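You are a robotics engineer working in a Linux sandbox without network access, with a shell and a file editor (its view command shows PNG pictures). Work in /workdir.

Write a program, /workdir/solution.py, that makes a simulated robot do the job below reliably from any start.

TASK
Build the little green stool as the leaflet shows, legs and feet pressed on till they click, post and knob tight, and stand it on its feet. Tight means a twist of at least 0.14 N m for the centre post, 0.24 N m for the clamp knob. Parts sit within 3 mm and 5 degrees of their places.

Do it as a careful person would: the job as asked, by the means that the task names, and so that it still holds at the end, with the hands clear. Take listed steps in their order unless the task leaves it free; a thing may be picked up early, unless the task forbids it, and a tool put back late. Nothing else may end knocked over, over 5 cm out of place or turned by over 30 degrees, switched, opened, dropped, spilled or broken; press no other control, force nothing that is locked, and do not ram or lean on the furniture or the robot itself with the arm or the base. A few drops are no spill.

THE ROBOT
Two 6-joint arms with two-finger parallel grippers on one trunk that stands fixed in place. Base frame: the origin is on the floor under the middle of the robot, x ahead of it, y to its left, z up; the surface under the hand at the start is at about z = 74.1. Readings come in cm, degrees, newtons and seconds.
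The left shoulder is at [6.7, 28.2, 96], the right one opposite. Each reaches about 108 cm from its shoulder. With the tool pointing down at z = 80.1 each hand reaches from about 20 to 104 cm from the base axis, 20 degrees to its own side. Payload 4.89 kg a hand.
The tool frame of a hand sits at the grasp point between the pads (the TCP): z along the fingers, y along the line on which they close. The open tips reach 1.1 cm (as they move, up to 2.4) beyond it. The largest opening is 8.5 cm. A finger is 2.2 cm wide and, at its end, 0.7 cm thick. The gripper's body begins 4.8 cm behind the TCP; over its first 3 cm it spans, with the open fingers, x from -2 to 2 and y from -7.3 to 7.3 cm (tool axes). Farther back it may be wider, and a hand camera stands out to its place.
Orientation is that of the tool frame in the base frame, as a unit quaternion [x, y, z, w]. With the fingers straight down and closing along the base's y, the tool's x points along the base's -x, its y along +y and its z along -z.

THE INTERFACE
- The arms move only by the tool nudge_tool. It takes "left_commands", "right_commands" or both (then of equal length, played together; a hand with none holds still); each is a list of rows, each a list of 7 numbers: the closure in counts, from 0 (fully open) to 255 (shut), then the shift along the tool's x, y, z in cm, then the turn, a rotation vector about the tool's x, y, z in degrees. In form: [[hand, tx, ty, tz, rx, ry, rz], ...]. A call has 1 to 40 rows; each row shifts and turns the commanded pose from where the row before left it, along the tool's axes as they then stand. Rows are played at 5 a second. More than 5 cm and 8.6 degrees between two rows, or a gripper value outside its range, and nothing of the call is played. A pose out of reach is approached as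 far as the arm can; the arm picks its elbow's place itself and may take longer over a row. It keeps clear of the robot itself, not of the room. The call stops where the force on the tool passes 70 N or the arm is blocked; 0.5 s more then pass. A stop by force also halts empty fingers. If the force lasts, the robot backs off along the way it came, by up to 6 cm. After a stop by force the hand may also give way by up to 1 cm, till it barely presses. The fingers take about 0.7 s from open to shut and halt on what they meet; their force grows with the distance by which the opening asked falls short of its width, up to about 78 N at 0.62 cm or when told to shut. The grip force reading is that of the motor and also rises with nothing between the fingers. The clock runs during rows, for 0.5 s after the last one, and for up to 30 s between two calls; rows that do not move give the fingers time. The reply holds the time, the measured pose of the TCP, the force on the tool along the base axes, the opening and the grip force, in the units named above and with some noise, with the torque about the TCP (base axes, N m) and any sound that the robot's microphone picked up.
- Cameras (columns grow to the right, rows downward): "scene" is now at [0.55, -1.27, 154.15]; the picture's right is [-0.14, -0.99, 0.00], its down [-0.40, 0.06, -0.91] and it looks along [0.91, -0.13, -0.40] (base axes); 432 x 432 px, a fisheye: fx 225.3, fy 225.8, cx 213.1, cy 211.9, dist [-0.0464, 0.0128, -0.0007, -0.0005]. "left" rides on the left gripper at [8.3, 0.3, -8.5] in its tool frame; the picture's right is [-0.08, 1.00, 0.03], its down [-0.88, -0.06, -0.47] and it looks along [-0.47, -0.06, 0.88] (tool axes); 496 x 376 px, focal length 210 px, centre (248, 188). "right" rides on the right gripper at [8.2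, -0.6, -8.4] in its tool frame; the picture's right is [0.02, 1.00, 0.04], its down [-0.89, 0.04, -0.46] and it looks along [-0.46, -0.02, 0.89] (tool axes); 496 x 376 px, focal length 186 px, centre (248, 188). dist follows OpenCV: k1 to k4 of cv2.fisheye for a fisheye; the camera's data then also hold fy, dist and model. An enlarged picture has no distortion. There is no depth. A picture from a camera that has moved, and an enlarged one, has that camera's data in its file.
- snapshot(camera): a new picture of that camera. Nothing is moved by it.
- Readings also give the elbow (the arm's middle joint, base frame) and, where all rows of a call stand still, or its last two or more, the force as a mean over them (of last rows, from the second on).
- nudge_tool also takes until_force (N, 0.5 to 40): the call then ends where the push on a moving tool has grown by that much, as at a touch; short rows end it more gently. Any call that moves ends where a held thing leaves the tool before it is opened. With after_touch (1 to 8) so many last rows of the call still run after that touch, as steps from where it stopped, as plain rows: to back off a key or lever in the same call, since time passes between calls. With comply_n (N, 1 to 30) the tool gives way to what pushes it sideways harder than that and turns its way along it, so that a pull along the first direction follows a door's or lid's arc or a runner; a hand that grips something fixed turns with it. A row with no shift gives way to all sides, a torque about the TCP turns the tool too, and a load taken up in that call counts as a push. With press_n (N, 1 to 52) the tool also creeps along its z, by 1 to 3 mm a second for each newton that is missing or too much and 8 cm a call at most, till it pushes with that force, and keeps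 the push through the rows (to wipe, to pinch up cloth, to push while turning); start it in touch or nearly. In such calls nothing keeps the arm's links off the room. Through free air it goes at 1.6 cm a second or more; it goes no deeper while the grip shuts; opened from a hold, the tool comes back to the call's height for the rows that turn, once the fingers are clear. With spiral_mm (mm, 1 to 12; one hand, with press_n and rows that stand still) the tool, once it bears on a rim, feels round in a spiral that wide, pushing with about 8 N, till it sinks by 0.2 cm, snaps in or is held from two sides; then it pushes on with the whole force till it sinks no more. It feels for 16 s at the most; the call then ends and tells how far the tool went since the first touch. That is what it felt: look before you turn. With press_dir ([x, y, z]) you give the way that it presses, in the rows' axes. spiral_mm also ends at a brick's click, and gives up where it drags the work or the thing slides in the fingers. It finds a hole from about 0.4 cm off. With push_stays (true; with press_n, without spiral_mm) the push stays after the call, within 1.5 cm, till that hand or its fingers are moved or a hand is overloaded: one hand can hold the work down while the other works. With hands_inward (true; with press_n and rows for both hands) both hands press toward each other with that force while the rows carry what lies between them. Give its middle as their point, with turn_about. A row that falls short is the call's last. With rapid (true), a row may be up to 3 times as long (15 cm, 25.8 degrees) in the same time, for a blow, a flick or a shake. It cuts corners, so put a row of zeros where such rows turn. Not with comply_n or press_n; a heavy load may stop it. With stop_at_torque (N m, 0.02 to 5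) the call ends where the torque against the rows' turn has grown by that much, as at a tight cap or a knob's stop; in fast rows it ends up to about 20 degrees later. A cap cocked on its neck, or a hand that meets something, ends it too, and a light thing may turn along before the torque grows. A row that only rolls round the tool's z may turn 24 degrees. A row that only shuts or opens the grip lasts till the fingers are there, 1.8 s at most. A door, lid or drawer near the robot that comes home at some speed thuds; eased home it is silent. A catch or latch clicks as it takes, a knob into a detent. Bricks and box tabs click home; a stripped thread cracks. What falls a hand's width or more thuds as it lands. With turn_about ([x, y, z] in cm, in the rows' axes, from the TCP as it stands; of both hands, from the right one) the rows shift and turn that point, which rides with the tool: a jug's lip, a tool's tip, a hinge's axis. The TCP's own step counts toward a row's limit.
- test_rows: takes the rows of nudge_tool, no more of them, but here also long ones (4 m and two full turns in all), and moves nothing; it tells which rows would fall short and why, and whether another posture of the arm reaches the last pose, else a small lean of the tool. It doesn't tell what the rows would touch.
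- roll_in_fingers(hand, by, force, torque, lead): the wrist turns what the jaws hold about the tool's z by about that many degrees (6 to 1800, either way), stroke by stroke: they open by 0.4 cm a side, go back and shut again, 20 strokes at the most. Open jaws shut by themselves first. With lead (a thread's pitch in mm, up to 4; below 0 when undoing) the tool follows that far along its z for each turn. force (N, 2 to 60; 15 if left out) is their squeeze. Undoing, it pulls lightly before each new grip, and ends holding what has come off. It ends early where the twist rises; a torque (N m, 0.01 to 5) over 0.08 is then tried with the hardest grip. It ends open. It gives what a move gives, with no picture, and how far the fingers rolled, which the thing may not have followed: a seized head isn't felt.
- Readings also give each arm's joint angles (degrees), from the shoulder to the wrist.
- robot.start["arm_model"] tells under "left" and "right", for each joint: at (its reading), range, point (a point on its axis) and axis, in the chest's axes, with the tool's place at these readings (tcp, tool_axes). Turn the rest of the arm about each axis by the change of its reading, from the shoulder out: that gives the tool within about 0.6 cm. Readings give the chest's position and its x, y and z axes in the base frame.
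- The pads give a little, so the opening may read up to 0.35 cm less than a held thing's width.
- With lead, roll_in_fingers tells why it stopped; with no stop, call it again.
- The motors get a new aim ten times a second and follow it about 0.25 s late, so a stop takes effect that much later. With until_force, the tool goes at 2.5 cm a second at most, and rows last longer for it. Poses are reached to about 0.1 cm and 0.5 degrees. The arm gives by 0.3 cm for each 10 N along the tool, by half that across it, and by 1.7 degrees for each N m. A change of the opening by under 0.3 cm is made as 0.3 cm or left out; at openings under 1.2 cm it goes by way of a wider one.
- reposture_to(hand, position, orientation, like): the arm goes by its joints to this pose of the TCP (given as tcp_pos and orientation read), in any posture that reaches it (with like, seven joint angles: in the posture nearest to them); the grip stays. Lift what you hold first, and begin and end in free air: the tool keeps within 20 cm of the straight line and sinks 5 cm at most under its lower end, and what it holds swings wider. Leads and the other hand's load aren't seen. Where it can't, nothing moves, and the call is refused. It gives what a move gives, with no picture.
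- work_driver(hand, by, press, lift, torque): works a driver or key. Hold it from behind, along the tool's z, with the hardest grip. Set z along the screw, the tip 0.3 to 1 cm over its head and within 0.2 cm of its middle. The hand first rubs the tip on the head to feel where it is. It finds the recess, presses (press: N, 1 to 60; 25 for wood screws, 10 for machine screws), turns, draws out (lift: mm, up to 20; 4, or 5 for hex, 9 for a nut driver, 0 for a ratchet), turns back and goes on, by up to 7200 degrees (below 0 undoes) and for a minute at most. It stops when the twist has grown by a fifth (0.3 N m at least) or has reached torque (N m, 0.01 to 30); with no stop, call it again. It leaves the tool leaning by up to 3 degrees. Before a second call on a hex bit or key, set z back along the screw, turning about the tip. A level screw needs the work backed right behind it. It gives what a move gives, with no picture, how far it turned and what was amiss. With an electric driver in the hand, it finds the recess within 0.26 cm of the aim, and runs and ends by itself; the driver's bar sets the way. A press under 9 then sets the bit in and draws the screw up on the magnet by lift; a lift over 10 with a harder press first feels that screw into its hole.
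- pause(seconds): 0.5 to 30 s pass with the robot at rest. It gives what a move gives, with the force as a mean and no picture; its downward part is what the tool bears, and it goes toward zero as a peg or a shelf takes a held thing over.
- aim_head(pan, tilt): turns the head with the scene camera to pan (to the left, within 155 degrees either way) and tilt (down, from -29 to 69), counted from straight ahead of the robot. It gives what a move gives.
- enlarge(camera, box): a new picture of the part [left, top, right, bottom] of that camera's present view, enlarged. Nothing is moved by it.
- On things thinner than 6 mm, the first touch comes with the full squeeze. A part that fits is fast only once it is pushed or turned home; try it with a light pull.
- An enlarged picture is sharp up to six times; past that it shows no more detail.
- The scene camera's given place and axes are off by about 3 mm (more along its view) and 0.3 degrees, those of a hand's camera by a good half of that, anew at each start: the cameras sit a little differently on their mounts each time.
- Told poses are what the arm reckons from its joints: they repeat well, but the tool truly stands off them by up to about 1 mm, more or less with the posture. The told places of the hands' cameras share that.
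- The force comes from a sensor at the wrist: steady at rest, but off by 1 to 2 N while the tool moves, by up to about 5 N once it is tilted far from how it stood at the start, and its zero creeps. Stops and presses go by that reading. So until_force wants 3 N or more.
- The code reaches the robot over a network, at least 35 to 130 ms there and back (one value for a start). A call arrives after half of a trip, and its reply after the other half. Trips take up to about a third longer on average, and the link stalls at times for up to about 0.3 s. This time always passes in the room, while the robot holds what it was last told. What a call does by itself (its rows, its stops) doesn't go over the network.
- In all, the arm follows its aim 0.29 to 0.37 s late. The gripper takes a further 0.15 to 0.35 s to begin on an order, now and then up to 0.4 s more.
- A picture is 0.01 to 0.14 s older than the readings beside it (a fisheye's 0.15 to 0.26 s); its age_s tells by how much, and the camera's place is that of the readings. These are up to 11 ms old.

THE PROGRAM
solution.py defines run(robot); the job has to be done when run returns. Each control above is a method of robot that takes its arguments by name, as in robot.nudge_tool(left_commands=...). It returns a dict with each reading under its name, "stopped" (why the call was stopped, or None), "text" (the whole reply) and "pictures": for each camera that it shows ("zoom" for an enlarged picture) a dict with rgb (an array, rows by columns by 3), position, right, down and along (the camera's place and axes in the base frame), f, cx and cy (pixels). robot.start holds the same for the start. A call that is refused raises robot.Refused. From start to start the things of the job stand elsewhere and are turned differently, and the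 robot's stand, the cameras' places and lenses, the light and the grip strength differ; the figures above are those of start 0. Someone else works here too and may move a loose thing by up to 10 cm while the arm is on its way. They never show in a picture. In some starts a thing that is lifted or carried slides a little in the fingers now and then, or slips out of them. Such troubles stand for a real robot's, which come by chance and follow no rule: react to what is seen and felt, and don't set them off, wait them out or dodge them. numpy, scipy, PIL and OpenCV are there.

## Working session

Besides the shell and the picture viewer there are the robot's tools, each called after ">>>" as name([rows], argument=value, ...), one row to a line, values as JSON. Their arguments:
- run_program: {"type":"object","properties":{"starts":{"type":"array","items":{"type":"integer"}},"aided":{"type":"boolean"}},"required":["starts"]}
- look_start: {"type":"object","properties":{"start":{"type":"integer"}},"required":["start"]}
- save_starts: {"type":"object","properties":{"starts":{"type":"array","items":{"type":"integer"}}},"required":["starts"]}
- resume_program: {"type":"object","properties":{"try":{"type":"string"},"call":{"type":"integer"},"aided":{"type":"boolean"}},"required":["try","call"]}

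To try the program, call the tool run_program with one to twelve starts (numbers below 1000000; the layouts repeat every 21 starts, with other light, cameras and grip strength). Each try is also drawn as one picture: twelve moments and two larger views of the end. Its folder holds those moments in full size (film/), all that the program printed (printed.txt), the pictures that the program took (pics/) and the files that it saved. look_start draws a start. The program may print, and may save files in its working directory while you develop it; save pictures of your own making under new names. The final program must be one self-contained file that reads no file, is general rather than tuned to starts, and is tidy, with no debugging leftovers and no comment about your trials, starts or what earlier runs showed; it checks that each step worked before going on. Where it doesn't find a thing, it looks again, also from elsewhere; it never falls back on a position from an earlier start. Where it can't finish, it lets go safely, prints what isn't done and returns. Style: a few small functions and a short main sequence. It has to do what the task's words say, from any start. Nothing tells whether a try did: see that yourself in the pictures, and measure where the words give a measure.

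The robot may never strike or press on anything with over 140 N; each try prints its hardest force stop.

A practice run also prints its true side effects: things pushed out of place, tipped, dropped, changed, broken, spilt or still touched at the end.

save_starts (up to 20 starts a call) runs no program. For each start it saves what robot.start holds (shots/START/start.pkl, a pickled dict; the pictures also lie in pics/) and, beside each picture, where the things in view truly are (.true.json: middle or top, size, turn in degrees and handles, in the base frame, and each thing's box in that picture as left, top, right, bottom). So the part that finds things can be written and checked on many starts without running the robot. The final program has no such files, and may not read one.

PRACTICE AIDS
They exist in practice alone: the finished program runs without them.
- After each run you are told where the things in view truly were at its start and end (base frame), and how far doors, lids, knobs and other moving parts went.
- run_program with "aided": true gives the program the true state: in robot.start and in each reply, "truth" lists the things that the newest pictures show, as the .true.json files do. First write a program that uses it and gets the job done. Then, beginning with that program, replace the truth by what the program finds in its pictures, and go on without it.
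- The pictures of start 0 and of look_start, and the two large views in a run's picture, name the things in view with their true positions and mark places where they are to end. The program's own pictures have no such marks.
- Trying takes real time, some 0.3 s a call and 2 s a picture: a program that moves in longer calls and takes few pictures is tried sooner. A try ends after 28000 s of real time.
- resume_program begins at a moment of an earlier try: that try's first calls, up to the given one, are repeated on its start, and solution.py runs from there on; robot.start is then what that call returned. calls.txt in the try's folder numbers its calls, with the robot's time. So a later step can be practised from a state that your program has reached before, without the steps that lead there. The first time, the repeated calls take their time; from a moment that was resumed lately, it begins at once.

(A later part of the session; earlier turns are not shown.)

>>> run_program(starts=[1,2,3,4,5,6,7,8,9,10,11,12], aided=true)

```text
start 1: the program crashed; ended at 4 s after 2 calls; force stops 0; side effects: none; picture: runs/005_start1/film.png
truly, at the start (base frame, cm): stool seat middle [82.2, -6.9, 76.0], turned -79.0 degrees; cross brace middle [92.9, -42.0, 75.9], turned 1.0 degrees; centre post middle [81.3, 10.5, 76.2], turned -88.0 degrees; stool leg middle [71.1, 25.8, 76.5], turned -47.0 degrees; stool leg middle [71.1, 18.6, 76.5], turned -34.0 degrees; stool leg middle [91.9, 40.4, 75.7], turned 58.0 degrees; stool leg middle [99.0, 30.7, 75.7], turned -103.0 degrees; clamp knob middle [73.6, -46.5, 75.9], turned -45.0 degrees; rubber foot middle [75.5, 15.7, 76.1], turned 19.0 degrees; rubber foot middle [70.0, -35.3, 76.0], turned 121.0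 degrees; rubber foot middle [95.7, -25.0, 75.3], turned -21.0 degrees; rubber foot middle [65.1, -46.3, 75.8], turned 46.0 degrees; stool brace insert middle [79.6, -37.1, 74.8], turned -86.0 degrees
truly, at the end (base frame, cm): stool seat middle [82.2, -6.9, 76.0], turned -79.0 degrees; cross brace middle [92.9, -42.0, 75.9], turned 1.0 degrees; centre post middle [81.3, 10.5, 76.2], turned -88.0 degrees; stool leg middle [71.1, 25.8, 76.5], turned -47.0 degrees; stool leg middle [71.1, 18.6, 76.5], turned -34.0 degrees; stool leg middle [91.9, 40.4, 75.7], turned 58.0 degrees; stool leg middle [99.0, 30.7, 75.7], turned -103.0 degrees; rubber foot middle [75.5, 15.7, 76.1], turned 19.0 degrees; rubber foot middle [70.0, -35.3, 76.0], turned 121.0 degrees; rubber foot middle [95.7, -25.0, 75.3], turned -21.0 degrees; rubber foot middle [65.1, -46.3, 75.8], turned 46.0 degrees; desk fan speed dial middle [37.2, -85.5, 99.9], turned to 0.0 degrees (shut 0.0, open 120.0); desk fan middle [37.1, -92.5, 115.1], turned 179.0 degrees; desk fan vanes middle [37.1, -88.4, 121.7], turned to 0.0 degrees (shut 0.0, open 180.0); top white chest drawer middle [17.2, -85.2, 81.2], slid to 0.0 (shut 0.0, open 34.3)
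truly, parts that move: top white chest drawer slides from 0 (shut) to 343 (open) mm: 0 at the start, 0 to 0 on the way, 0 at the end; desk fan speed dial turns from 0 (shut) to 120 (open) degrees: 0 at the start, 0 to 0 on the way, 0 at the end; desk fan vanes turns from 0 (shut) to 180 (open) degrees: 0 at the start, 0 to 0 on the way, 0 at the end
t: 2.8
left_tcp_pos: [44.97, 61.97, 108.0]
left_orientation: [0.0, 1.0, -0.002, 0.001]
left_contact_force: [-0.2, 0.9, 0.3]
left_moment: [-0.12, -0.04, 0.0]
left_opening: 8.51
left_gripper_force: 0.0
left_joint angles: [-45.1, -9.6, 0.0, 108.0, 98.3, 89.8, -45.1]
left_elbow: [1.49, 36.51, 137.9]
right_tcp_pos: [44.95, -67.96, 108.11]
right_orientation: [0.0, 1.0, 0.002, 0.0]
right_contact_force: [0.2, 0.1, 0.1]
right_moment: [-0.03, 0.02, 0.0]
right_opening: 8.51
right_gripper_force: 0.1
right_joint angles: [-50.4, -5.2, 0.0, 104.0, 98.7, 89.8, -50.4]
right_elbow: [4.1, -38.59, 138.31]
left joints allow a turn about the tool's z of: [130.0, -220.0]
right joints allow a turn about the tool's z of: [220.0, -120.0]
chest position: [0.01, -0.0, 96.0]
chest axes: [[1.0, 0.0, -0.0001], [0.0, 1.0, 0.0], [0.0001, 0.0, 1.0]]
head pan, tilt: [7.6, 50.8] dict_keys([])
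dict_keys([])
Traceback (most recent call last):
  File "solution.py", line 10, in run
    p=r['pictures']['scene']
      ~~~~~~~~~~~~~^^^^^^^^^
KeyError: 'scene'

start 2: the program crashed; ended at 4 s after 2 calls; force stops 0; side effects: none; picture: runs/005_start2/film.png
truly, at the start (base frame, cm): stool seat middle [84.1, -4.2, 76.5], turned -1.0 degrees; cross brace middle [83.5, -41.7, 76.5], turned -100.0 degrees; centre post middle [65.2, 11.1, 76.0], turned 80.0 degrees; stool leg middle [77.7, 27.3, 77.0], turned -177.0 degrees; stool leg middle [68.1, 30.8, 76.8], turned 125.0 degrees; stool leg middle [93.2, 36.3, 76.2], turned -111.0 degrees; stool leg middle [99.5, 16.9, 76.2], turned 14.0 degrees; clamp knob middle [75.1, 22.3, 76.3], turned -128.0 degrees; rubber foot middle [64.9, -30.4, 76.5], turned -117.0 degrees; rubber foot middle [65.8, -50.8, 76.5], turned 146.0 degrees; rubber foot middle [65.8, -35.9, 76.5], turned -129.0 degrees; rubber foot middle [62.8, -45.9, 76.5], turned -4.0 degrees; stool brace insert middle [76.2, -40.2, 75.3], turned -94.0 degrees; stool leg insert middle [82.3, 20.0, 76.2], turned -93.0 degrees
truly, at the end (base frame, cm): stool seat middle [84.1, -4.2, 76.5], turned -1.0 degrees; cross brace middle [83.5, -41.7, 76.5], turned -100.0 degrees; centre post middle [65.2, 11.1, 76.0], turned 80.0 degrees; stool leg middle [77.7, 27.3, 77.0], turned -177.0 degrees; stool leg middle [68.1, 30.8, 76.8], turned 125.0 degrees; stool leg middle [93.2, 36.3, 76.2], turned -111.0 degrees; stool leg middle [99.5, 16.9, 76.2], turned 14.0 degrees; clamp knob middle [75.1, 22.3, 76.3], turned -128.0 degrees; rubber foot middle [64.9, -30.4, 76.5], turned -117.0 degrees; rubber foot middle [65.8, -50.8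, 76.5], turned 146.0 degrees; rubber foot middle [65.8, -35.9, 76.5], turned -129.0 degrees; rubber foot middle [62.8, -45.9, 76.5], turned -4.0 degrees; desk fan middle [29.0, -91.9, 115.6], turned 176.0 degrees
truly, parts that move: desk fan speed dial turns from 0 (shut) to 120 (open) degrees: 0 at the start, 0 to 0 on the way, 0 at the end; desk fan vanes turns from 0 (shut) to 180 (open) degrees: 0 at the start, 0 to 0 on the way, 0 at the end
t: 2.7
left_tcp_pos: [44.87, 62.03, 107.91]
left_orientation: [-0.002, 1.0, -0.003, 0.002]
left_contact_force: [0.2, 0.7, 0.0]
left_moment: [-0.1, 0.01, 0.02]
left_opening: 8.52
left_gripper_force: 0.0
left_joint angles: [-45.3, -9.8, 0.0, 108.2, 98.4, 89.6, -45.1]
left_elbow: [1.39, 36.4, 137.9]
right_tcp_pos: [44.99, -68.0, 107.92]
right_orientation: [-0.001, 1.0, 0.002, 0.002]
right_contact_force: [0.0, 0.3, -0.8]
right_moment: [-0.04, 0.01, -0.01]
right_opening: 8.52
right_gripper_force: 0.0
right_joint angles: [-50.5, -5.2, 0.0, 104.3, 99.0, 89.7, -50.5]
right_elbow: [4.11, -38.6, 138.29]
left joints allow a turn about the tool's z of: [130.0, -220.0]
right joints allow a turn about the tool's z of: [220.0, -120.0]
chest position: [-0.0, 0.0, 95.99]
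chest axes: [[1.0, 0.0, -0.0001], [0.0, 1.0, 0.0], [0.0001, 0.0, 1.0]]
head pan, tilt: [-15.4, 28.2] dict_keys([])
dict_keys([])
Traceback (most recent call last):
  File "solution.py", line 10, in run
    p=r['pictures']['scene']
      ~~~~~~~~~~~~~^^^^^^^^^
KeyError: 'scene'

start 3: the program crashed; ended at 4 s after 2 calls; force stops 0; side effects: none; picture: runs/005_start3/film.png
truly, at the start (base frame, cm): stool seat middle [87.1, -12.3, 75.5], turned -43.0 degrees; cross brace middle [90.3, -47.7, 75.7], turned 38.0 degrees; centre post middle [78.1, -2.7, 75.0], turned -46.0 degrees; stool leg middle [84.5, 38.6, 75.2], turned 94.0 degrees; stool leg middle [76.8, 18.1, 76.0], turned 177.0 degrees; stool leg middle [106.2, 12.5, 75.2], turned -154.0 degrees; stool leg middle [91.8, 13.0, 81.6], turned 3.0 degrees; clamp knob middle [70.6, 21.6, 75.4], turned -114.0 degrees; rubber foot middle [75.0, -31.8, 75.6], turned 76.0 degrees; rubber foot middle [67.4, -46.1, 75.6], turned 119.0 degrees; rubber foot middle [75.8, -39.1, 75.6], turned -105.0 degrees; rubber foot middle [69.0, -35.4, 75.6], turned -78.0 degrees; stool leg insert middle [82.8, 17.1, 75.2], turned -85.0 degrees; stool brace insert middle [81.7, -39.8, 74.4], turned -107.0 degrees
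truly, at the end (base frame, cm): stool seat middle [87.1, -12.3, 75.5], turned -43.0 degrees; cross brace middle [90.3, -47.7, 75.7], turned 38.0 degrees; centre post middle [78.1, -2.7, 75.0], turned -46.0 degrees; stool leg middle [84.5, 38.6, 75.2], turned 94.0 degrees; stool leg middle [76.8, 18.1, 76.0], turned 177.0 degrees; stool leg middle [106.2, 12.5, 75.2], turned -154.0 degrees; stool leg middle [91.8, 13.0, 81.6], turned 3.0 degrees; clamp knob middle [70.6, 21.6, 75.4], turned -114.0 degrees; rubber foot middle [75.0, -31.8, 75.6], turned 76.0 degrees; rubber foot middle [67.4, -46.1, 75.6], turned 119.0 degrees; rubber foot middle [75.8, -39.1, 75.6], turned -105.0 degrees; rubber foot middle [69.0, -35.4, 75.6], turned -78.0 degrees; desk fan middle [35.0, -96.3, 114.6], turned 177.0 degrees
truly, parts that move: desk fan vanes turns from 0 (shut) to 180 (open) degrees: 0 at the start, 0 to 0 on the way, 0 at the end
t: 2.7
left_tcp_pos: [44.93, 62.0, 108.04]
left_orientation: [0.001, 1.0, -0.002, 0.0]
left_contact_force: [0.1, -0.8, -0.2]
left_moment: [0.12, 0.01, -0.01]
left_opening: 8.52
left_gripper_force: 0.0
left_joint angles: [-45.2, -9.6, 0.0, 107.9, 98.1, 89.8, -45.2]
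left_elbow: [1.53, 36.51, 137.92]
right_tcp_pos: [44.96, -67.89, 108.12]
right_orientation: [0.001, 1.0, 0.002, 0.0]
right_contact_force: [-0.2, 0.2, -0.2]
right_moment: [-0.02, -0.01, -0.01]
right_opening: 8.52
right_gripper_force: 0.0
right_joint angles: [-50.3, -5.2, 0.0, 104.0, 98.7, 89.9, -50.3]
right_elbow: [4.11, -38.6, 138.31]
left joints allow a turn about the tool's z of: [130.0, -220.0]
right joints allow a turn about the tool's z of: [220.0, -120.0]
chest position: [0.01, -0.01, 96.0]
chest axes: [[1.0, 0.0, -0.0001], [0.0, 1.0, -0.0001], [0.0001, 0.0001, 1.0]]
head pan, tilt: [-10.4, 47.2] dict_keys([])
dict_keys([])
Traceback (most recent call last):
  File "solution.py", line 10, in run
    p=r['pictures']['scene']
      ~~~~~~~~~~~~~^^^^^^^^^
KeyError: 'scene'

start 4: the program crashed; ended at 0 s after 1 calls; force stops 0; side effects: none; picture: runs/005_start4/film.png
truly, at the start (base frame, cm): stool seat middle [87.9, -1.7, 74.9], turned 101.0 degrees; cross brace middle [92.9, -39.7, 74.9], turned 70.0 degrees; centre post middle [64.9, 7.1, 74.4], turned 68.0 degrees; stool leg middle [66.1, 37.8, 74.9], turned 155.0 degrees; stool leg middle [64.7, 19.8, 75.3], turned 73.0 degrees; stool leg middle [97.3, 20.9, 74.6], turned 1.0 degrees; stool leg middle [93.8, 27.3, 74.6], turned 1.0 degrees; clamp knob middle [74.9, -47.0, 74.8], turned 22.0 degrees; rubber foot middle [75.5, -24.8, 75.0], turned 55.0 degrees; rubber foot middle [72.7, -34.2, 75.0], turned 11.0 degrees; rubber foot middle [72.2, -30.0, 75.0], turned -76.0 degrees; rubber foot middle [69.0, 23.9, 74.9], turned 127.0 degrees; stool leg insert middle [77.9, 26.2, 74.6], turned -84.0 degrees; stool brace insert middle [83.2, -35.5, 73.8], turned -87.0 degrees
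truly, at the end (base frame, cm): stool seat middle [87.9, -1.7, 74.9], turned 101.0 degrees; cross brace middle [92.9, -39.7, 74.9], turned 70.0 degrees; centre post middle [64.9, 7.1, 74.4], turned 68.0 degrees; stool leg middle [66.1, 37.8, 74.9], turned 155.0 degrees; stool leg middle [64.7, 19.8, 75.3], turned 73.0 degrees; stool leg middle [97.3, 20.9, 74.6], turned 1.0 degrees; stool leg middle [93.8, 27.3, 74.6], turned 1.0 degrees; clamp knob middle [74.9, -47.0, 74.8], turned 22.0 degrees; rubber foot middle [75.5, -24.8, 75.0], turned 55.0 degrees; rubber foot middle [72.7, -34.2, 75.0], turned 11.0 degrees; rubber foot middle [72.2, -30.0, 75.0], turned -76.0 degrees; rubber foot middle [69.0, 23.9, 74.9], turned 127.0 degrees; stool leg insert middle [77.9, 26.2, 74.6], turned -84.0 degrees; stool brace insert middle [83.2, -35.5, 73.8], turned -87.0 degrees
Traceback (most recent call last):
  File "solution.py", line 6, in run
    r=robot.nudge_tool(left_commands=[[0,-dl[0],dl[1],-dl[2],0,0,0]]*10,right_commands=[[0,-dr[0],dr[1],-dr[2],0,0,0]]*10)
Refused: row 1 steps farther than a row can; nothing moved

start 5: the program crashed; ended at 4 s after 2 calls; force stops 0; side effects: none; picture: runs/005_start5/film.png
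truly, at the start (base frame, cm): stool seat middle [83.2, 1.4, 75.5], turned 103.0 degrees; cross brace middle [85.8, -33.6, 75.6], turned 112.0 degrees; centre post middle [72.8, 31.9, 75.8], turned 16.0 degrees; stool leg middle [67.9, 27.2, 76.0], turned 96.0 degrees; stool leg middle [76.7, 51.9, 75.3], turned 95.0 degrees; stool leg middle [102.7, 32.9, 75.3], turned 24.0 degrees; stool leg middle [93.6, 44.6, 75.3], turned -134.0 degrees; clamp knob middle [71.0, -28.0, 75.5], turned -139.0 degrees; rubber foot middle [70.0, -20.6, 75.6], turned -100.0 degrees; rubber foot middle [71.5, -40.4, 75.6], turned 17.0 degrees; rubber foot middle [73.0, 17.9, 75.6], turned -169.0 degrees; rubber foot middle [73.1, -33.4, 75.6], turned 121.0 degrees; stool leg insert middle [78.9, 28.0, 75.3], turned -78.0 degrees; stool brace insert middle [80.2, -30.1, 74.5], turned -78.0 degrees
truly, at the end (base frame, cm): stool seat middle [83.2, 1.4, 75.5], turned 103.0 degrees; cross brace middle [85.8, -33.6, 75.6], turned 112.0 degrees; centre post middle [72.8, 31.9, 75.8], turned 16.0 degrees; stool leg middle [67.9, 27.2, 76.0], turned 96.0 degrees; stool leg middle [76.7, 51.9, 75.3], turned 95.0 degrees; stool leg middle [102.7, 32.9, 75.3], turned 24.0 degrees; stool leg middle [93.6, 44.6, 75.3], turned -134.0 degrees; clamp knob middle [71.0, -28.0, 75.5], turned -139.0 degrees; rubber foot middle [70.0, -20.6, 75.6], turned -100.0 degrees; rubber foot middle [71.5, -40.4, 75.6], turned 17.0 degrees; rubber foot middle [73.0, 17.9, 75.6], turned -169.0 degrees; rubber foot middle [73.1, -33.4, 75.6], turned 121.0 degrees; desk fan speed dial middle [42.4, -83.3, 99.5], turned to 0.0 degrees (shut 0.0, open 120.0); desk fan middle [42.9, -90.3, 114.7], turned -175.0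 degrees; desk fan vanes middle [42.6, -86.1, 121.3], turned to 0.0 degrees (shut 0.0, open 180.0); top white chest drawer middle [22.5, -84.9, 80.8], slid to 0.0 (shut 0.0, open 34.3)
truly, parts that move: desk fan vanes turns from 0 (shut) to 180 (open) degrees: 0 at the start, 0 to 0 on the way, 0 at the end; top white chest drawer slides from 0 (shut) to 343 (open) mm: 0 at the start, 0 to 0 on the way, 0 at the end; desk fan speed dial turns from 0 (shut) to 120 (open) degrees: 0 at the start, 0 to 0 on the way, 0 at the end
t: 2.7
left_tcp_pos: [45.02, 62.06, 107.97]
left_orientation: [0.001, 1.0, -0.001, 0.001]
left_contact_force: [-0.5, 0.0, -0.3]
left_moment: [0.0, -0.09, 0.01]
left_opening: 8.53
left_gripper_force: 0.0
left_joint angles: [-45.1, -9.5, 0.0, 107.9, 98.4, 89.9, -45.2]
left_elbow: [1.51, 36.5, 137.9]
right_tcp_pos: [44.92, -67.93, 107.96]
right_orientation: [0.0, 1.0, 0.002, 0.001]
right_contact_force: [0.2, 0.3, -0.1]
right_moment: [-0.01, 0.07, 0.0]
right_opening: 8.53
right_gripper_force: 0.2
right_joint angles: [-50.4, -5.3, 0.0, 104.3, 98.9, 89.8, -50.4]
right_elbow: [4.12, -38.49, 138.3]
left joints allow a turn about the tool's z of: [130.0, -220.0]
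right joints allow a turn about the tool's z of: [220.0, -120.0]
chest position: [-0.0, 0.01, 96.0]
chest axes: [[1.0, 0.0, 0.0], [0.0, 1.0, 0.0], [0.0, 0.0, 1.0]]
head pan, tilt: [-0.6, 43.9] dict_keys([])
dict_keys([])
Traceback (most recent call last):
  File "solution.py", line 10, in run
    p=r['pictures']['scene']
      ~~~~~~~~~~~~~^^^^^^^^^
KeyError: 'scene'

start 6: the program crashed; ended at 0 s after 1 calls; force stops 0; side effects: none; picture: runs/005_start6/film.png
truly, at the start (base frame, cm): stool seat middle [83.6, -10.6, 76.5], turned -177.0 degrees; cross brace middle [94.7, -35.4, 76.6], turned -141.0 degrees; centre post middle [76.4, 21.8, 76.7], turned -128.0 degrees; stool leg middle [73.4, 30.3, 77.0], turned -86.0 degrees; stool leg middle [78.3, 8.4, 76.2], turned -94.0 degrees; stool leg middle [103.5, 19.5, 76.4], turned -41.0 degrees; stool leg middle [102.0, 13.9, 76.4], turned 94.0 degrees; clamp knob middle [75.4, -46.7, 76.4], turned 3.0 degrees; rubber foot middle [74.7, -31.2, 76.6], turned 132.0 degrees; rubber foot middle [71.6, 15.2, 76.5], turned 128.0 degrees; rubber foot middle [67.8, -29.3, 75.7], turned 73.0 degrees; rubber foot middle [70.7, -38.4, 76.2], turned 4.0 degrees; stool leg insert middle [84.7, 20.2, 76.2], turned -96.0 degrees
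truly, at the end (base frame, cm): stool seat middle [83.6, -10.6, 76.5], turned -177.0 degrees; cross brace middle [94.7, -35.4, 76.6], turned -141.0 degrees; centre post middle [76.4, 21.8, 76.7], turned -128.0 degrees; stool leg middle [73.4, 30.3, 77.0], turned -86.0 degrees; stool leg middle [78.3, 8.4, 76.2], turned -94.0 degrees; stool leg middle [103.5, 19.5, 76.4], turned -41.0 degrees; stool leg middle [102.0, 13.9, 76.4], turned 94.0 degrees; clamp knob middle [75.4, -46.7, 76.4], turned 3.0 degrees; rubber foot middle [74.7, -31.2, 76.6], turned 132.0 degrees; rubber foot middle [71.6, 15.2, 76.5], turned 128.0 degrees; rubber foot middle [67.8, -29.3, 75.7], turned 73.0 degrees; rubber foot middle [70.7, -38.4, 76.2], turned 4.0 degrees; stool leg insert middle [84.7, 20.2, 76.2], turned -96.0 degrees
Traceback (most recent call last):
  File "solution.py", line 6, in run
    r=robot.nudge_tool(left_commands=[[0,-dl[0],dl[1],-dl[2],0,0,0]]*10,right_commands=[[0,-dr[0],dr[1],-dr[2],0,0,0]]*10)
Refused: row 1 steps farther than a row can; nothing moved

start 7: the program crashed; ended at 4 s after 2 calls; force stops 0; side effects: none; picture: runs/005_start7/film.png
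truly, at the start (base frame, cm): stool seat middle [89.9, -11.7, 75.8], turned -147.0 degrees; cross brace middle [99.4, -50.8, 75.7], turned -118.0 degrees; centre post middle [64.2, 18.6, 76.0], turned 22.0 degrees; stool leg middle [65.6, 10.1, 75.9], turned -98.0 degrees; stool leg middle [92.7, 2.7, 75.5], turned 102.0 degrees; stool leg middle [93.5, 29.9, 75.5], turned -88.0 degrees; stool leg middle [87.3, 17.2, 81.7], turned 8.0 degrees; clamp knob middle [74.6, -52.7, 75.7], turned -67.0 degrees; rubber foot middle [79.7, -33.2, 75.9], turned 169.0 degrees; rubber foot middle [69.1, 7.3, 75.8], turned -18.0 degrees; rubber foot middle [78.0, -40.8, 75.9], turned -70.0 degrees; rubber foot middle [74.7, -46.5, 75.9], turned 102.0 degrees; stool leg insert middle [77.8, 18.4, 75.5], turned -69.0 degrees
truly, at the end (base frame, cm): stool seat middle [89.9, -11.7, 75.8], turned -147.0 degrees; cross brace middle [99.4, -50.8, 75.7], turned -118.0 degrees; centre post middle [64.2, 18.6, 76.0], turned 22.0 degrees; stool leg middle [65.6, 10.1, 75.9], turned -98.0 degrees; stool leg middle [92.7, 2.7, 75.5], turned 102.0 degrees; stool leg middle [93.5, 29.9, 75.5], turned -88.0 degrees; stool leg middle [87.3, 17.2, 81.7], turned 8.0 degrees; clamp knob middle [74.6, -52.7, 75.7], turned -67.0 degrees; rubber foot middle [69.1, 7.3, 75.8], turned -18.0 degrees; desk fan speed dial middle [50.8, -95.8, 99.7], turned to 0.0 degrees (shut 0.0, open 120.0); desk fan vanes middle [51.1, -98.6, 121.5], turned to 0.0 degrees (shut 0.0, open 180.0); desk fan middle [51.6, -102.8, 114.9], turned -173.0 degrees; top white chest drawer middle [30.9, -98.2, 81.0], slid to 0.0 (shut 0.0, open 34.3)
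truly, parts that move: desk fan vanes turns from 0 (shut) to 180 (open) degrees: 0 at the start, 0 to 0 on the way, 0 at the end; top white chest drawer slides from 0 (shut) to 343 (open) mm: 0 at the start, 0 to 0 on the way, 0 at the end; desk fan speed dial turns from 0 (shut) to 120 (open) degrees: 0 at the start, 0 to 0 on the way, 0 at the end
t: 2.7
left_tcp_pos: [44.97, 62.04, 108.05]
left_orientation: [0.001, 1.0, -0.002, 0.001]
left_contact_force: [0.5, -0.3, 0.0]
left_moment: [0.05, 0.05, 0.0]
left_opening: 8.5
left_gripper_force: 0.0
left_joint angles: [-45.2, -9.6, 0.0, 107.8, 98.2, 89.8, -45.2]
left_elbow: [1.5, 36.51, 137.9]
right_tcp_pos: [44.96, -67.98, 107.91]
right_orientation: [0.0, 1.0, 0.002, 0.001]
right_contact_force: [-0.4, 0.6, 0.7]
right_moment: [-0.1, -0.03, 0.0]
right_opening: 8.5
right_gripper_force: 0.1
right_joint angles: [-50.5, -5.2, 0.0, 104.2, 99.0, 89.8, -50.4]
right_elbow: [4.11, -38.58, 138.3]
left joints allow a turn about the tool's z of: [130.0, -220.0]
right joints allow a turn about the tool's z of: [220.0, -120.0]
chest position: [0.01, -0.0, 96.0]
chest axes: [[1.0, -0.0001, -0.0001], [0.0001, 1.0, 0.0], [0.0001, 0.0, 1.0]]
head pan, tilt: [-11.7, 47.2] dict_keys([])
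dict_keys([])
Traceback (most recent call last):
  File "solution.py", line 10, in run
    p=r['pictures']['scene']
      ~~~~~~~~~~~~~^^^^^^^^^
KeyError: 'scene'

start 8: the program crashed; ended at 0 s after 1 calls; force stops 0; side effects: none; picture: runs/005_start8/film.png
truly, at the start (base frame, cm): stool seat middle [85.9, 3.4, 75.2], turned 12.0 degrees; cross brace middle [94.7, -25.8, 75.4], turned 107.0 degrees; centre post middle [74.2, 33.3, 75.4], turned 59.0 degrees; stool leg middle [70.9, 39.5, 74.9], turned -144.0 degrees; stool leg middle [85.7, 22.3, 81.1], turned 115.0 degrees; stool leg middle [99.0, 31.3, 74.9], turned -78.0 degrees; stool leg middle [102.2, 40.7, 74.9], turned -74.0 degrees; clamp knob middle [76.1, -21.0, 75.1], turned -162.0 degrees; rubber foot middle [81.1, -28.6, 75.3], turned -168.0 degrees; rubber foot middle [82.6, -41.7, 75.3], turned 56.0 degrees; rubber foot middle [75.8, 17.5, 75.2], turned -66.0 degrees; stool leg insert middle [83.9, 26.6, 74.9], turned -73.0 degrees
truly, at the end (base frame, cm): stool seat middle [85.9, 3.4, 75.2], turned 12.0 degrees; cross brace middle [94.7, -25.8, 75.4], turned 107.0 degrees; centre post middle [74.2, 33.3, 75.4], turned 59.0 degrees; stool leg middle [70.9, 39.5, 74.9], turned -144.0 degrees; stool leg middle [85.7, 22.3, 81.1], turned 115.0 degrees; stool leg middle [99.0, 31.3, 74.9], turned -78.0 degrees; stool leg middle [102.2, 40.7, 74.9], turned -74.0 degrees; clamp knob middle [76.1, -21.0, 75.1], turned -162.0 degrees; rubber foot middle [81.1, -28.6, 75.3], turned -168.0 degrees; rubber foot middle [82.6, -41.7, 75.3], turned 56.0 degrees; rubber foot middle [75.8, 17.5, 75.2], turned -66.0 degrees; stool leg insert middle [83.9, 26.6, 74.9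], turned -73.0 degrees
Traceback (most recent call last):
  File "solution.py", line 6, in run
    r=robot.nudge_tool(left_commands=[[0,-dl[0],dl[1],-dl[2],0,0,0]]*10,right_commands=[[0,-dr[0],dr[1],-dr[2],0,0,0]]*10)
Refused: row 1 steps farther than a row can; nothing moved

start 9: the program crashed; ended at 0 s after 1 calls; force stops 0; side effects: none; picture: runs/005_start9/film.png
truly, at the start (base frame, cm): stool seat middle [81.9, -23.1, 76.2], turned -168.0 degrees; cross brace middle [83.4, -60.8, 76.3], turned -93.0 degrees; centre post middle [66.3, 17.1, 76.5], turned 40.0 degrees; stool leg middle [69.5, -3.3, 76.7], turned 167.0 degrees; stool leg middle [90.9, 0.0, 76.7], turned 130.0 degrees; stool leg middle [93.5, 10.2, 81.6], turned -3.0 degrees; stool leg middle [93.6, 17.6, 76.0], turned -57.0 degrees; clamp knob middle [65.1, -45.0, 76.1], turned -144.0 degrees; rubber foot middle [71.4, -39.1, 76.3], turned 93.0 degrees; rubber foot middle [60.1, -57.9, 76.3], turned -43.0 degrees; rubber foot middle [70.0, 7.3, 76.3], turned -24.0 degrees; rubber foot middle [57.8, -52.7, 76.0], turned 41.0 degrees; stool brace insert middle [74.7, -51.8, 75.1], turned -109.0 degrees; stool leg insert middle [76.9, 8.1, 76.0], turned -88.0 degrees
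truly, at the end (base frame, cm): stool seat middle [81.9, -23.1, 76.2], turned -168.0 degrees; cross brace middle [83.4, -60.8, 76.3], turned -93.0 degrees; centre post middle [66.3, 17.1, 76.5], turned 40.0 degrees; stool leg middle [69.5, -3.3, 76.7], turned 167.0 degrees; stool leg middle [90.9, 0.0, 76.7], turned 130.0 degrees; stool leg middle [93.5, 10.2, 81.6], turned -3.0 degrees; stool leg middle [93.6, 17.6, 76.0], turned -57.0 degrees; clamp knob middle [65.1, -45.0, 76.1], turned -144.0 degrees; rubber foot middle [71.4, -39.1, 76.3], turned 93.0 degrees; rubber foot middle [60.1, -57.9, 76.3], turned -43.0 degrees; rubber foot middle [70.0, 7.3, 76.3], turned -24.0 degrees; rubber foot middle [57.8, -52.7, 76.0], turned 41.0 degrees; stool brace insert middle [74.7, -51.8, 75.1], turned -109.0 degrees; stool leg insert middle [76.9, 8.1, 76.0], turned -88.0 degrees
Traceback (most recent call last):
  File "solution.py", line 6, in run
    r=robot.nudge_tool(left_commands=[[0,-dl[0],dl[1],-dl[2],0,0,0]]*10,right_commands=[[0,-dr[0],dr[1],-dr[2],0,0,0]]*10)
Refused: row 1 steps farther than a row can; nothing moved

start 10: the program crashed; ended at 0 s after 1 calls; force stops 0; side effects: none; picture: runs/005_start10/film.png
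truly, at the start (base frame, cm): stool seat middle [79.6, -22.9, 76.6], turned -164.0 degrees; cross brace middle [78.5, -57.7, 76.8], turned -121.0 degrees; centre post middle [73.7, 4.8, 76.8], turned -39.0 degrees; stool leg middle [74.0, 14.6, 82.6], turned -177.0 degrees; stool leg middle [94.2, -8.2, 76.3], turned -78.0 degrees; stool leg middle [88.5, 28.1, 76.3], turned 88.0 degrees; stool leg middle [99.7, 8.1, 76.3], turned 24.0 degrees; clamp knob middle [64.2, -2.0, 75.7], turned 28.0 degrees; rubber foot middle [66.8, -43.5, 76.7], turned 92.0 degrees; rubber foot middle [58.5, -61.9, 76.7], turned -55.0 degrees; rubber foot middle [59.2, -52.4, 76.7], turned 27.0 degrees; rubber foot middle [61.6, -41.1, 76.7], turned -45.0 degrees; stool brace insert middle [70.9, -55.1, 75.6], turned -107.0 degrees; stool leg insert middle [80.7, 6.9, 76.3], turned -88.0 degrees
truly, at the end (base frame, cm): stool seat middle [79.6, -22.9, 76.6], turned -164.0 degrees; cross brace middle [78.5, -57.7, 76.8], turned -121.0 degrees; centre post middle [73.7, 4.8, 76.8], turned -39.0 degrees; stool leg middle [74.0, 14.6, 82.6], turned -177.0 degrees; stool leg middle [94.2, -8.2, 76.3], turned -78.0 degrees; stool leg middle [88.5, 28.1, 76.3], turned 88.0 degrees; stool leg middle [99.7, 8.1, 76.3], turned 24.0 degrees; clamp knob middle [64.2, -2.0, 75.7], turned 28.0 degrees; rubber foot middle [66.8, -43.5, 76.7], turned 92.0 degrees; rubber foot middle [58.5, -61.9, 76.7], turned -55.0 degrees; rubber foot middle [59.2, -52.4, 76.7], turned 27.0 degrees; rubber foot middle [61.6, -41.1, 76.7], turned -45.0 degrees; stool brace insert middle [70.9, -55.1, 75.6], turned -107.0 degrees; stool leg insert middle [80.7, 6.9, 76.3], turned -88.0 degrees
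Traceback (most recent call last):
  File "solution.py", line 6, in run
    r=robot.nudge_tool(left_commands=[[0,-dl[0],dl[1],-dl[2],0,0,0]]*10,right_commands=[[0,-dr[0],dr[1],-dr[2],0,0,0]]*10)
Refused: row 1 steps farther than a row can; nothing moved

start 11: the program crashed; ended at 4 s after 2 calls; force stops 0; side effects: none; picture: runs/005_start11/film.png
truly, at the start (base frame, cm): stool seat middle [81.4, -0.5, 76.3], turned -80.0 degrees; cross brace middle [88.2, -38.2, 76.4], turned 160.0 degrees; centre post middle [69.5, 28.7, 76.6], turned 121.0 degrees; stool leg middle [69.8, 22.3, 76.8], turned -10.0 degrees; stool leg middle [70.4, 12.5, 76.0], turned -89.0 degrees; stool leg middle [101.2, 32.1, 76.0], turned -177.0 degrees; stool leg middle [104.7, 22.6, 76.0], turned -30.0 degrees; clamp knob middle [67.8, 37.4, 76.2], turned -25.0 degrees; rubber foot middle [65.7, -24.1, 76.3], turned 77.0 degrees; rubber foot middle [68.9, -42.7, 76.3], turned -175.0 degrees; rubber foot middle [68.0, -35.7, 76.3], turned -119.0 degrees; rubber foot middle [72.0, -24.9, 76.3], turned 125.0 degrees; stool brace insert middle [78.4, -30.2, 75.1], turned -78.0 degrees; stool leg insert middle [79.6, 29.2, 76.0], turned -85.0 degrees
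truly, at the end (base frame, cm): stool seat middle [81.4, -0.5, 76.3], turned -80.0 degrees; cross brace middle [88.2, -38.2, 76.4], turned 160.0 degrees; centre post middle [69.5, 28.7, 76.6], turned 121.0 degrees; stool leg middle [69.8, 22.3, 76.8], turned -10.0 degrees; stool leg middle [70.4, 12.5, 76.0], turned -89.0 degrees; stool leg middle [101.2, 32.1, 76.0], turned -177.0 degrees; stool leg middle [104.7, 22.6, 76.0], turned -30.0 degrees; clamp knob middle [67.8, 37.4, 76.2], turned -25.0 degrees; rubber foot middle [65.7, -24.1, 76.3], turned 77.0 degrees; rubber foot middle [68.9, -42.7, 76.3], turned -175.0 degrees; rubber foot middle [68.0, -35.7, 76.3], turned -119.0 degrees; rubber foot middle [72.0, -24.9, 76.3], turned 125.0 degrees; desk fan speed dial middle [35.2, -81.4, 100.2], turned to 0.0 degrees (shut 0.0, open 120.0); desk fan middle [35.1, -88.4, 115.4], turned 179.0 degrees; desk fan vanes middle [35.2, -84.3, 121.9], turned to 0.0 degrees (shut 0.0, open 180.0); top white chest drawer middle [15.2, -81.2, 81.5], slid to 0.0 (shut 0.0, open 34.3)
truly, parts that move: desk fan speed dial turns from 0 (shut) to 120 (open) degrees: 0 at the start, 0 to 0 on the way, 0 at the end; desk fan vanes turns from 0 (shut) to 180 (open) degrees: 0 at the start, 0 to 0 on the way, 0 at the end; top white chest drawer slides from 0 (shut) to 343 (open) mm: 0 at the start, 0 to 0 on the way, 0 at the end
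t: 2.7
left_tcp_pos: [44.98, 62.06, 108.01]
left_orientation: [0.001, 1.0, -0.001, 0.001]
left_contact_force: [0.2, -0.4, -0.4]
left_moment: [0.06, 0.01, 0.0]
left_opening: 8.51
left_gripper_force: 0.0
left_joint angles: [-45.1, -9.5, 0.0, 107.9, 98.3, 89.9, -45.2]
left_elbow: [1.49, 36.51, 137.91]
right_tcp_pos: [44.92, -67.82, 108.03]
right_orientation: [0.0, 1.0, 0.0, 0.002]
right_contact_force: [-0.5, 0.4, 0.3]
right_moment: [-0.07, -0.06, -0.02]
right_opening: 8.51
right_gripper_force: 0.0
right_joint angles: [-50.3, -5.4, 0.0, 104.4, 99.1, 89.9, -50.3]
right_elbow: [4.0, -38.49, 138.3]
left joints allow a turn about the tool's z of: [130.0, -220.0]
right joints allow a turn about the tool's z of: [220.0, -120.0]
chest position: [-0.01, 0.01, 95.98]
chest axes: [[1.0, 0.0, 0.0], [0.0, 1.0, 0.0], [0.0, 0.0, 1.0]]
head pan, tilt: [1.4, 42.2] dict_keys([])
dict_keys([])
Traceback (most recent call last):
  File "solution.py", line 10, in run
    p=r['pictures']['scene']
      ~~~~~~~~~~~~~^^^^^^^^^
KeyError: 'scene'

start 12: the program crashed; ended at 4 s after 2 calls; force stops 0; side effects: none; picture: runs/005_start12/film.png
truly, at the start (base frame, cm): stool seat middle [87.6, -3.9, 75.5], turned -4.0 degrees; cross brace middle [88.2, -34.6, 75.7], turned 139.0 degrees; centre post middle [87.6, 47.9, 75.0], turned 45.0 degrees; stool leg middle [74.7, 35.6, 75.9], turned 3.0 degrees; stool leg middle [74.9, 23.3, 75.9], turned 149.0 degrees; stool leg middle [103.9, 21.2, 75.2], turned -79.0 degrees; stool leg middle [101.3, 17.7, 80.6], turned -154.0 degrees; clamp knob middle [84.1, 14.1, 74.6], turned -98.0 degrees; rubber foot middle [74.6, -27.0, 75.6], turned 69.0 degrees; rubber foot middle [68.9, -42.0, 75.6], turned 82.0 degrees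; rubber foot middle [64.6, -25.4, 75.6], turned 85.0 degrees; rubber foot middle [68.9, -37.4, 75.6], turned -169.0 degrees; stool brace insert middle [79.0, -31.7, 74.4], turned -84.0 degrees; stool leg insert middle [84.0, 27.5, 75.2], turned -106.0 degrees
truly, at the end (base frame, cm): stool seat middle [87.6, -3.9, 75.5], turned -4.0 degrees; cross brace middle [88.2, -34.6, 75.7], turned 139.0 degrees; centre post middle [87.6, 47.9, 75.0], turned 45.0 degrees; stool leg middle [74.7, 35.6, 75.9], turned 3.0 degrees; stool leg middle [74.9, 23.3, 75.9], turned 149.0 degrees; stool leg middle [103.9, 21.2, 75.2], turned -79.0 degrees; stool leg middle [101.3, 17.7, 80.6], turned -154.0 degrees; clamp knob middle [84.1, 14.1, 74.6], turned -98.0 degrees; rubber foot middle [74.6, -27.0, 75.6], turned 69.0 degrees; rubber foot middle [68.9, -42.0, 75.6], turned 82.0 degrees; rubber foot middle [64.6, -25.4, 75.6], turned 85.0 degrees; rubber foot middle [68.9, -37.4, 75.6], turned -169.0 degrees; desk fan speed dial middle [30.9, -79.1, 99.4], turned to 0.0 degrees (shut 0.0, open 120.0); desk fan middle [30.2, -86.1, 114.6], turned 174.0 degrees; top white chest drawer middle [11.0, -77.2, 80.7], slid to 0.0 (shut 0.0, open 34.3)
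truly, parts that move: top white chest drawer slides from 0 (shut) to 343 (open) mm: 0 at the start, 0 to 0 on the way, 0 at the end; desk fan speed dial turns from 0 (shut) to 120 (open) degrees: 0 at the start, 0 to 0 on the way, 0 at the end
t: 2.7
left_tcp_pos: [44.98, 61.94, 108.02]
left_orientation: [0.0, 1.0, -0.002, 0.002]
left_contact_force: [-0.1, 0.1, 0.5]
left_moment: [0.02, -0.03, -0.01]
left_opening: 8.51
left_gripper_force: 0.0
left_joint angles: [-45.0, -9.7, 0.0, 108.0, 98.3, 89.8, -45.0]
left_elbow: [1.5, 36.51, 137.9]
right_tcp_pos: [44.93, -68.07, 108.14]
right_orientation: [-0.002, 1.0, 0.001, 0.0]
right_contact_force: [0.0, 0.3, -0.4]
right_moment: [-0.06, 0.0, 0.01]
right_opening: 8.51
right_gripper_force: 0.1
right_joint angles: [-50.4, -5.1, 0.0, 103.9, 98.7, 90.0, -50.6]
right_elbow: [4.11, -38.61, 138.3]
left joints allow a turn about the tool's z of: [130.0, -220.0]
right joints allow a turn about the tool's z of: [220.0, -120.0]
chest position: [-0.01, -0.01, 95.98]
chest axes: [[1.0, 0.0, 0.0], [0.0, 1.0, 0.0], [0.0, 0.0, 1.0]]
head pan, tilt: [14.5, 20.6] dict_keys([])
dict_keys([])
Traceback (most recent call last):
  File "solution.py", line 10, in run
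    p=r['pictures']['scene']
      ~~~~~~~~~~~~~^^^^^^^^^
KeyError: 'scene'
```

View /workdir/runs/005_start12/film.png

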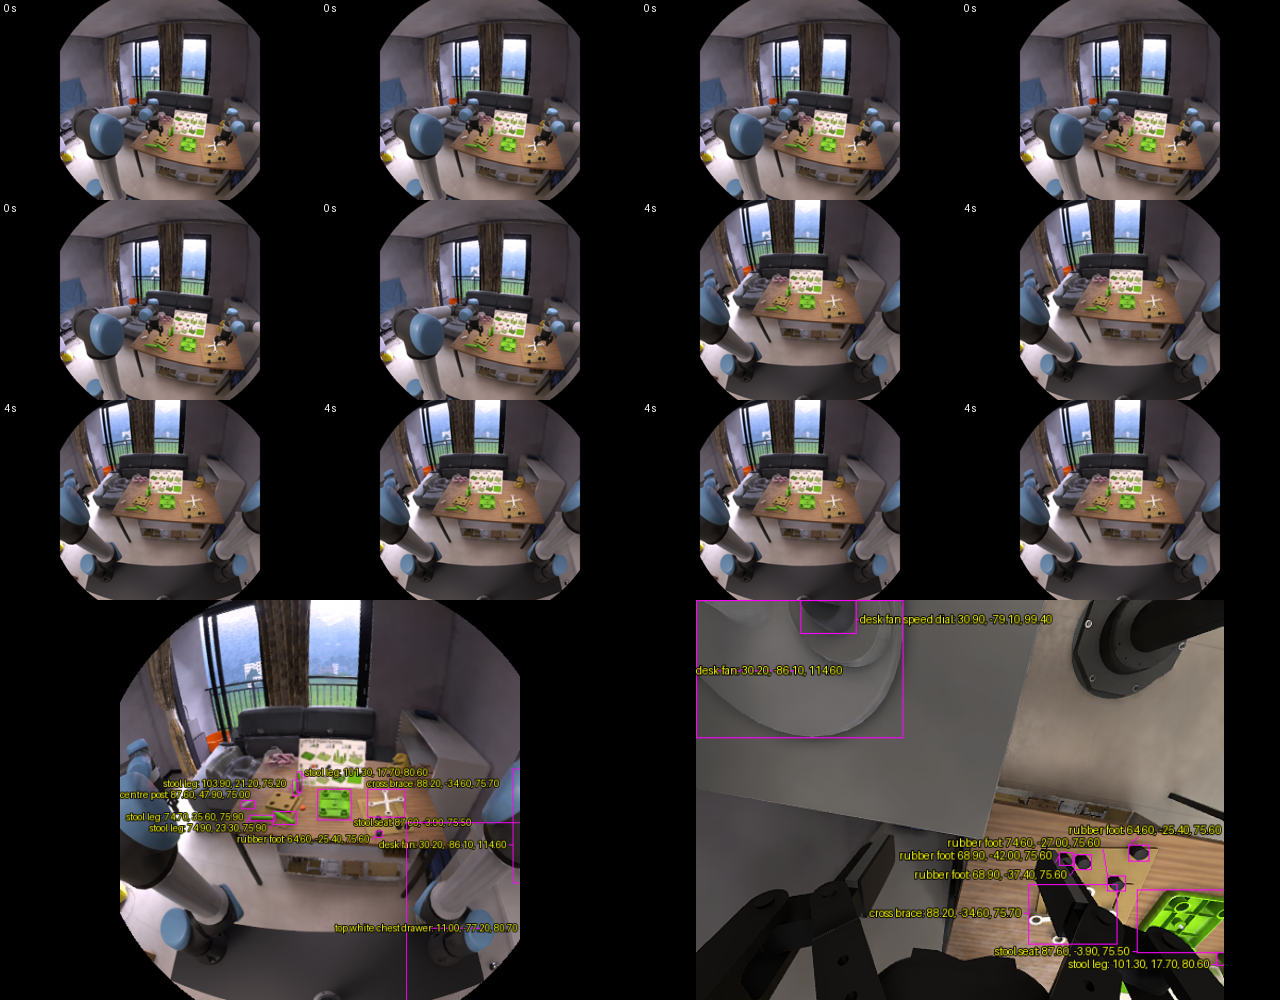

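>>> save_starts(starts=[21,22,23,24,25,26,27,28,29,30,31,32,33,34,35,36,37,38,42,63])

```text
shots/21: start.pkl, pics/000_scene.true.json, pics/000_right.true.json, pics/000_left.true.json
shots/22: start.pkl, pics/000_scene.true.json, pics/000_right.true.json, pics/000_left.true.json
shots/23: start.pkl, pics/000_scene.true.json, pics/000_right.true.json, pics/000_left.true.json
shots/24: start.pkl, pics/000_scene.true.json, pics/000_right.true.json, pics/000_left.true.json
shots/25: start.pkl, pics/000_scene.true.json, pics/000_right.true.json, pics/000_left.true.json
shots/26: start.pkl, pics/000_scene.true.json, pics/000_right.true.json, pics/000_left.true.json
shots/27: start.pkl, pics/000_scene.true.json, pics/000_right.true.json, pics/000_left.true.json
shots/28: start.pkl, pics/000_scene.true.json, pics/000_right.true.json, pics/000_left.true.json
shots/29: start.pkl, pics/000_scene.true.json, pics/000_right.true.json, pics/000_left.true.json
shots/30: start.pkl, pics/000_scene.true.json, pics/000_right.true.json, pics/000_left.true.json
shots/31: start.pkl, pics/000_scene.true.json, pics/000_right.true.json, pics/000_left.true.json
shots/32: start.pkl, pics/000_scene.true.json, pics/000_right.true.json, pics/000_left.true.json
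shots/33: start.pkl, pics/000_scene.true.json, pics/000_right.true.json, pics/000_left.true.json
shots/34: start.pkl, pics/000_scene.true.json, pics/000_right.true.json, pics/000_left.true.json
shots/35: start.pkl, pics/000_scene.true.json, pics/000_right.true.json, pics/000_left.true.json
shots/36: start.pkl, pics/000_scene.true.json, pics/000_right.true.json, pics/000_left.true.json
shots/37: start.pkl, pics/000_scene.true.json, pics/000_right.true.json, pics/000_left.true.json
shots/38: start.pkl, pics/000_scene.true.json, pics/000_right.true.json, pics/000_left.true.json
shots/42: start.pkl, pics/000_scene.true.json, pics/000_right.true.json, pics/000_left.true.json
shots/63: start.pkl, pics/000_scene.true.json, pics/000_right.true.json, pics/000_left.true.json
```

```bash
cd /workdir; cat > summ.py <<'E'
import json,pickle,glob,sys
def things(s):
    th={}
    for f in glob.glob(f'shots/{s}/pics/*.true.json'):
        for t in json.load(open(f))['things']:
            th[(t['name'],tuple(t.get('centre',[])))]=t
    return [th[k] for k in sorted(th)]
if __name__=='__main__':
  for s in sys.argv[1:]:
    print('START',s)
    for t in things(s): print('   ',t['name'],t['centre'],t['size'][2],t.get('yaw'),t.get('tilt'))
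E
python3 summ.py 21 42; python3 - <<'E'
import sys;sys.path.insert(0,'/workdir')
from summ import things
import os
names=set()
for s in sorted(map(int,os.listdir('shots'))):
    for t in things(s):
        names.add(t['name'])
        if t['name'] in('rubber foot','clamp knob','cross brace','stool seat') and t['tilt']>8: print(s,t['name'],t['tilt'],end='; ')
        if t['name'] in('centre post',) and abs(t['tilt']-90)>3: print(s,t['name'],t['tilt'],end='; ')
        if t['name'] in('stool leg',) and t['tilt']>100: print(s,t['name'],t['tilt'],end='; ')
print(names)
E
```

```text
START 21
    centre post [68.2, 19.7, 76.1] 9.0 19.0 90
    clamp knob [63.4, 10.4, 75.8] 1.8 -104.0 0
    cross brace [76.2, -54.3, 75.8] 1.2 -158.0 5
    rubber foot [61.8, -45.0, 76.0] 2.2 179.0 0
    rubber foot [66.3, -30.0, 76.0] 2.2 -119.0 0
    rubber foot [69.6, -35.2, 76.0] 2.2 -117.0 0
    rubber foot [74.2, -35.9, 76.0] 2.2 69.0 0
    stool brace insert [76.8, -40.9, 74.8] 1.4 -106.0 0
    stool leg [74.5, 31.7, 75.9] 14.5 139.0 87
    stool leg [75.8, 13.9, 82.1] 14.5 -60.0 0
    stool leg [87.5, 30.8, 75.6] 14.5 179.0 90
    stool leg [93.7, 18.9, 75.6] 14.5 81.0 90
    stool leg insert [76.1, 18.7, 75.6] 3.1 -99.0 0
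    stool seat [76.5, -11.5, 75.9] 3.7 -103.0 0
START 42
    centre post [68.0, 19.6, 76.1] 9.0 19.0 90
    clamp knob [63.4, 10.4, 75.8] 1.8 -104.0 0
    cross brace [76.2, -54.3, 75.8] 1.2 -158.0 5
    rubber foot [61.8, -45.1, 76.0] 2.2 179.0 0
    rubber foot [66.3, -30.0, 76.0] 2.2 -119.0 0
    rubber foot [69.6, -35.3, 76.0] 2.2 -117.0 0
    rubber foot [74.2, -36.0, 76.0] 2.2 69.0 0
    stool brace insert [76.8, -40.9, 74.8] 1.4 -106.0 0
    stool leg [74.9, 31.4, 75.9] 14.5 -14.0 87
    stool leg [75.8, 13.9, 82.1] 14.5 -60.0 0
    stool leg [87.5, 30.8, 75.6] 14.5 179.0 90
    stool leg [93.7, 18.8, 75.6] 14.5 81.0 90
    stool leg insert [76.1, 18.7, 75.6] 3.1 -99.0 0
    stool seat [76.5, -11.6, 75.9] 3.7 -103.0 0
1 rubber foot 20; 6 rubber foot 16; 7 stool leg 101; 9 rubber foot 18; 22 rubber foot 25; 27 rubber foot 16; 28 stool leg 101; 30 rubber foot 18; {'centre post', 'stool leg', 'stool leg insert', 'stool seat', 'cross brace', 'rubber foot', 'stool brace insert', 'clamp knob'}
```

```bash
cd /workdir; cat > ortho0.py <<'E'
import pickle,cv2,numpy as np,sys
from summ import things
def project(p,X):
    d=X-p['position'];x,y,z=d@p['right'],d@p['down'],d@p['along']
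    if p.get('model')=='fisheye':
        r=np.hypot(x,y)+1e-9;t=np.arctan2(r,z);k=p['dist']
        td=t*(1+k[0]*t**2+k[1]*t**4+k[2]*t**6+k[3]*t**8)
        return p['cx']+p['f']*td*x/r,p['cy']+p['fy']*td*y/r
    return p['cx']+p['f']*x/z,p['cy']+p['f']*y/z
ims=[]
S=2.6
for s in range(21):
    d=pickle.load(open(f'shots/{s}/start.pkl','rb'));p=d['pictures']['scene']
    z=[t for t in things(s) if t['name']=='stool seat'][0]['foot_top_z'][0]
    xs=np.arange(130,45,-1/S);ys=np.arange(75,-85,-1/S)
    X=np.stack(np.broadcast_arrays(xs[:,None],ys[None,:],z),-1)
    u,v=project(p,X)
    im=cv2.remap(p['rgb'][:,:,::-1].copy(),u.astype('f4'),v.astype('f4'),cv2.INTER_CUBIC)
    P=lambda x,y:(int((75-y)*S),int((130-x)*S))
    for x in (60,70,110): cv2.line(im,P(x,75),P(x,-85),(255,255,0),1)
    for y in (42,-42): cv2.circle(im,P(6,y),int(88*S),(0,0,255),1)
    cv2.putText(im,str(s),(3,14),0,0.5,(0,255,255),1)
    ims.append(im)
ims+= [ims[0]*0]*3
cv2.imwrite('/tmp/m.png',np.vstack([np.hstack(ims[i:i+4]) for i in range(0,24,4)]))
E
python3 ortho0.py
```

```text
(no output)
```

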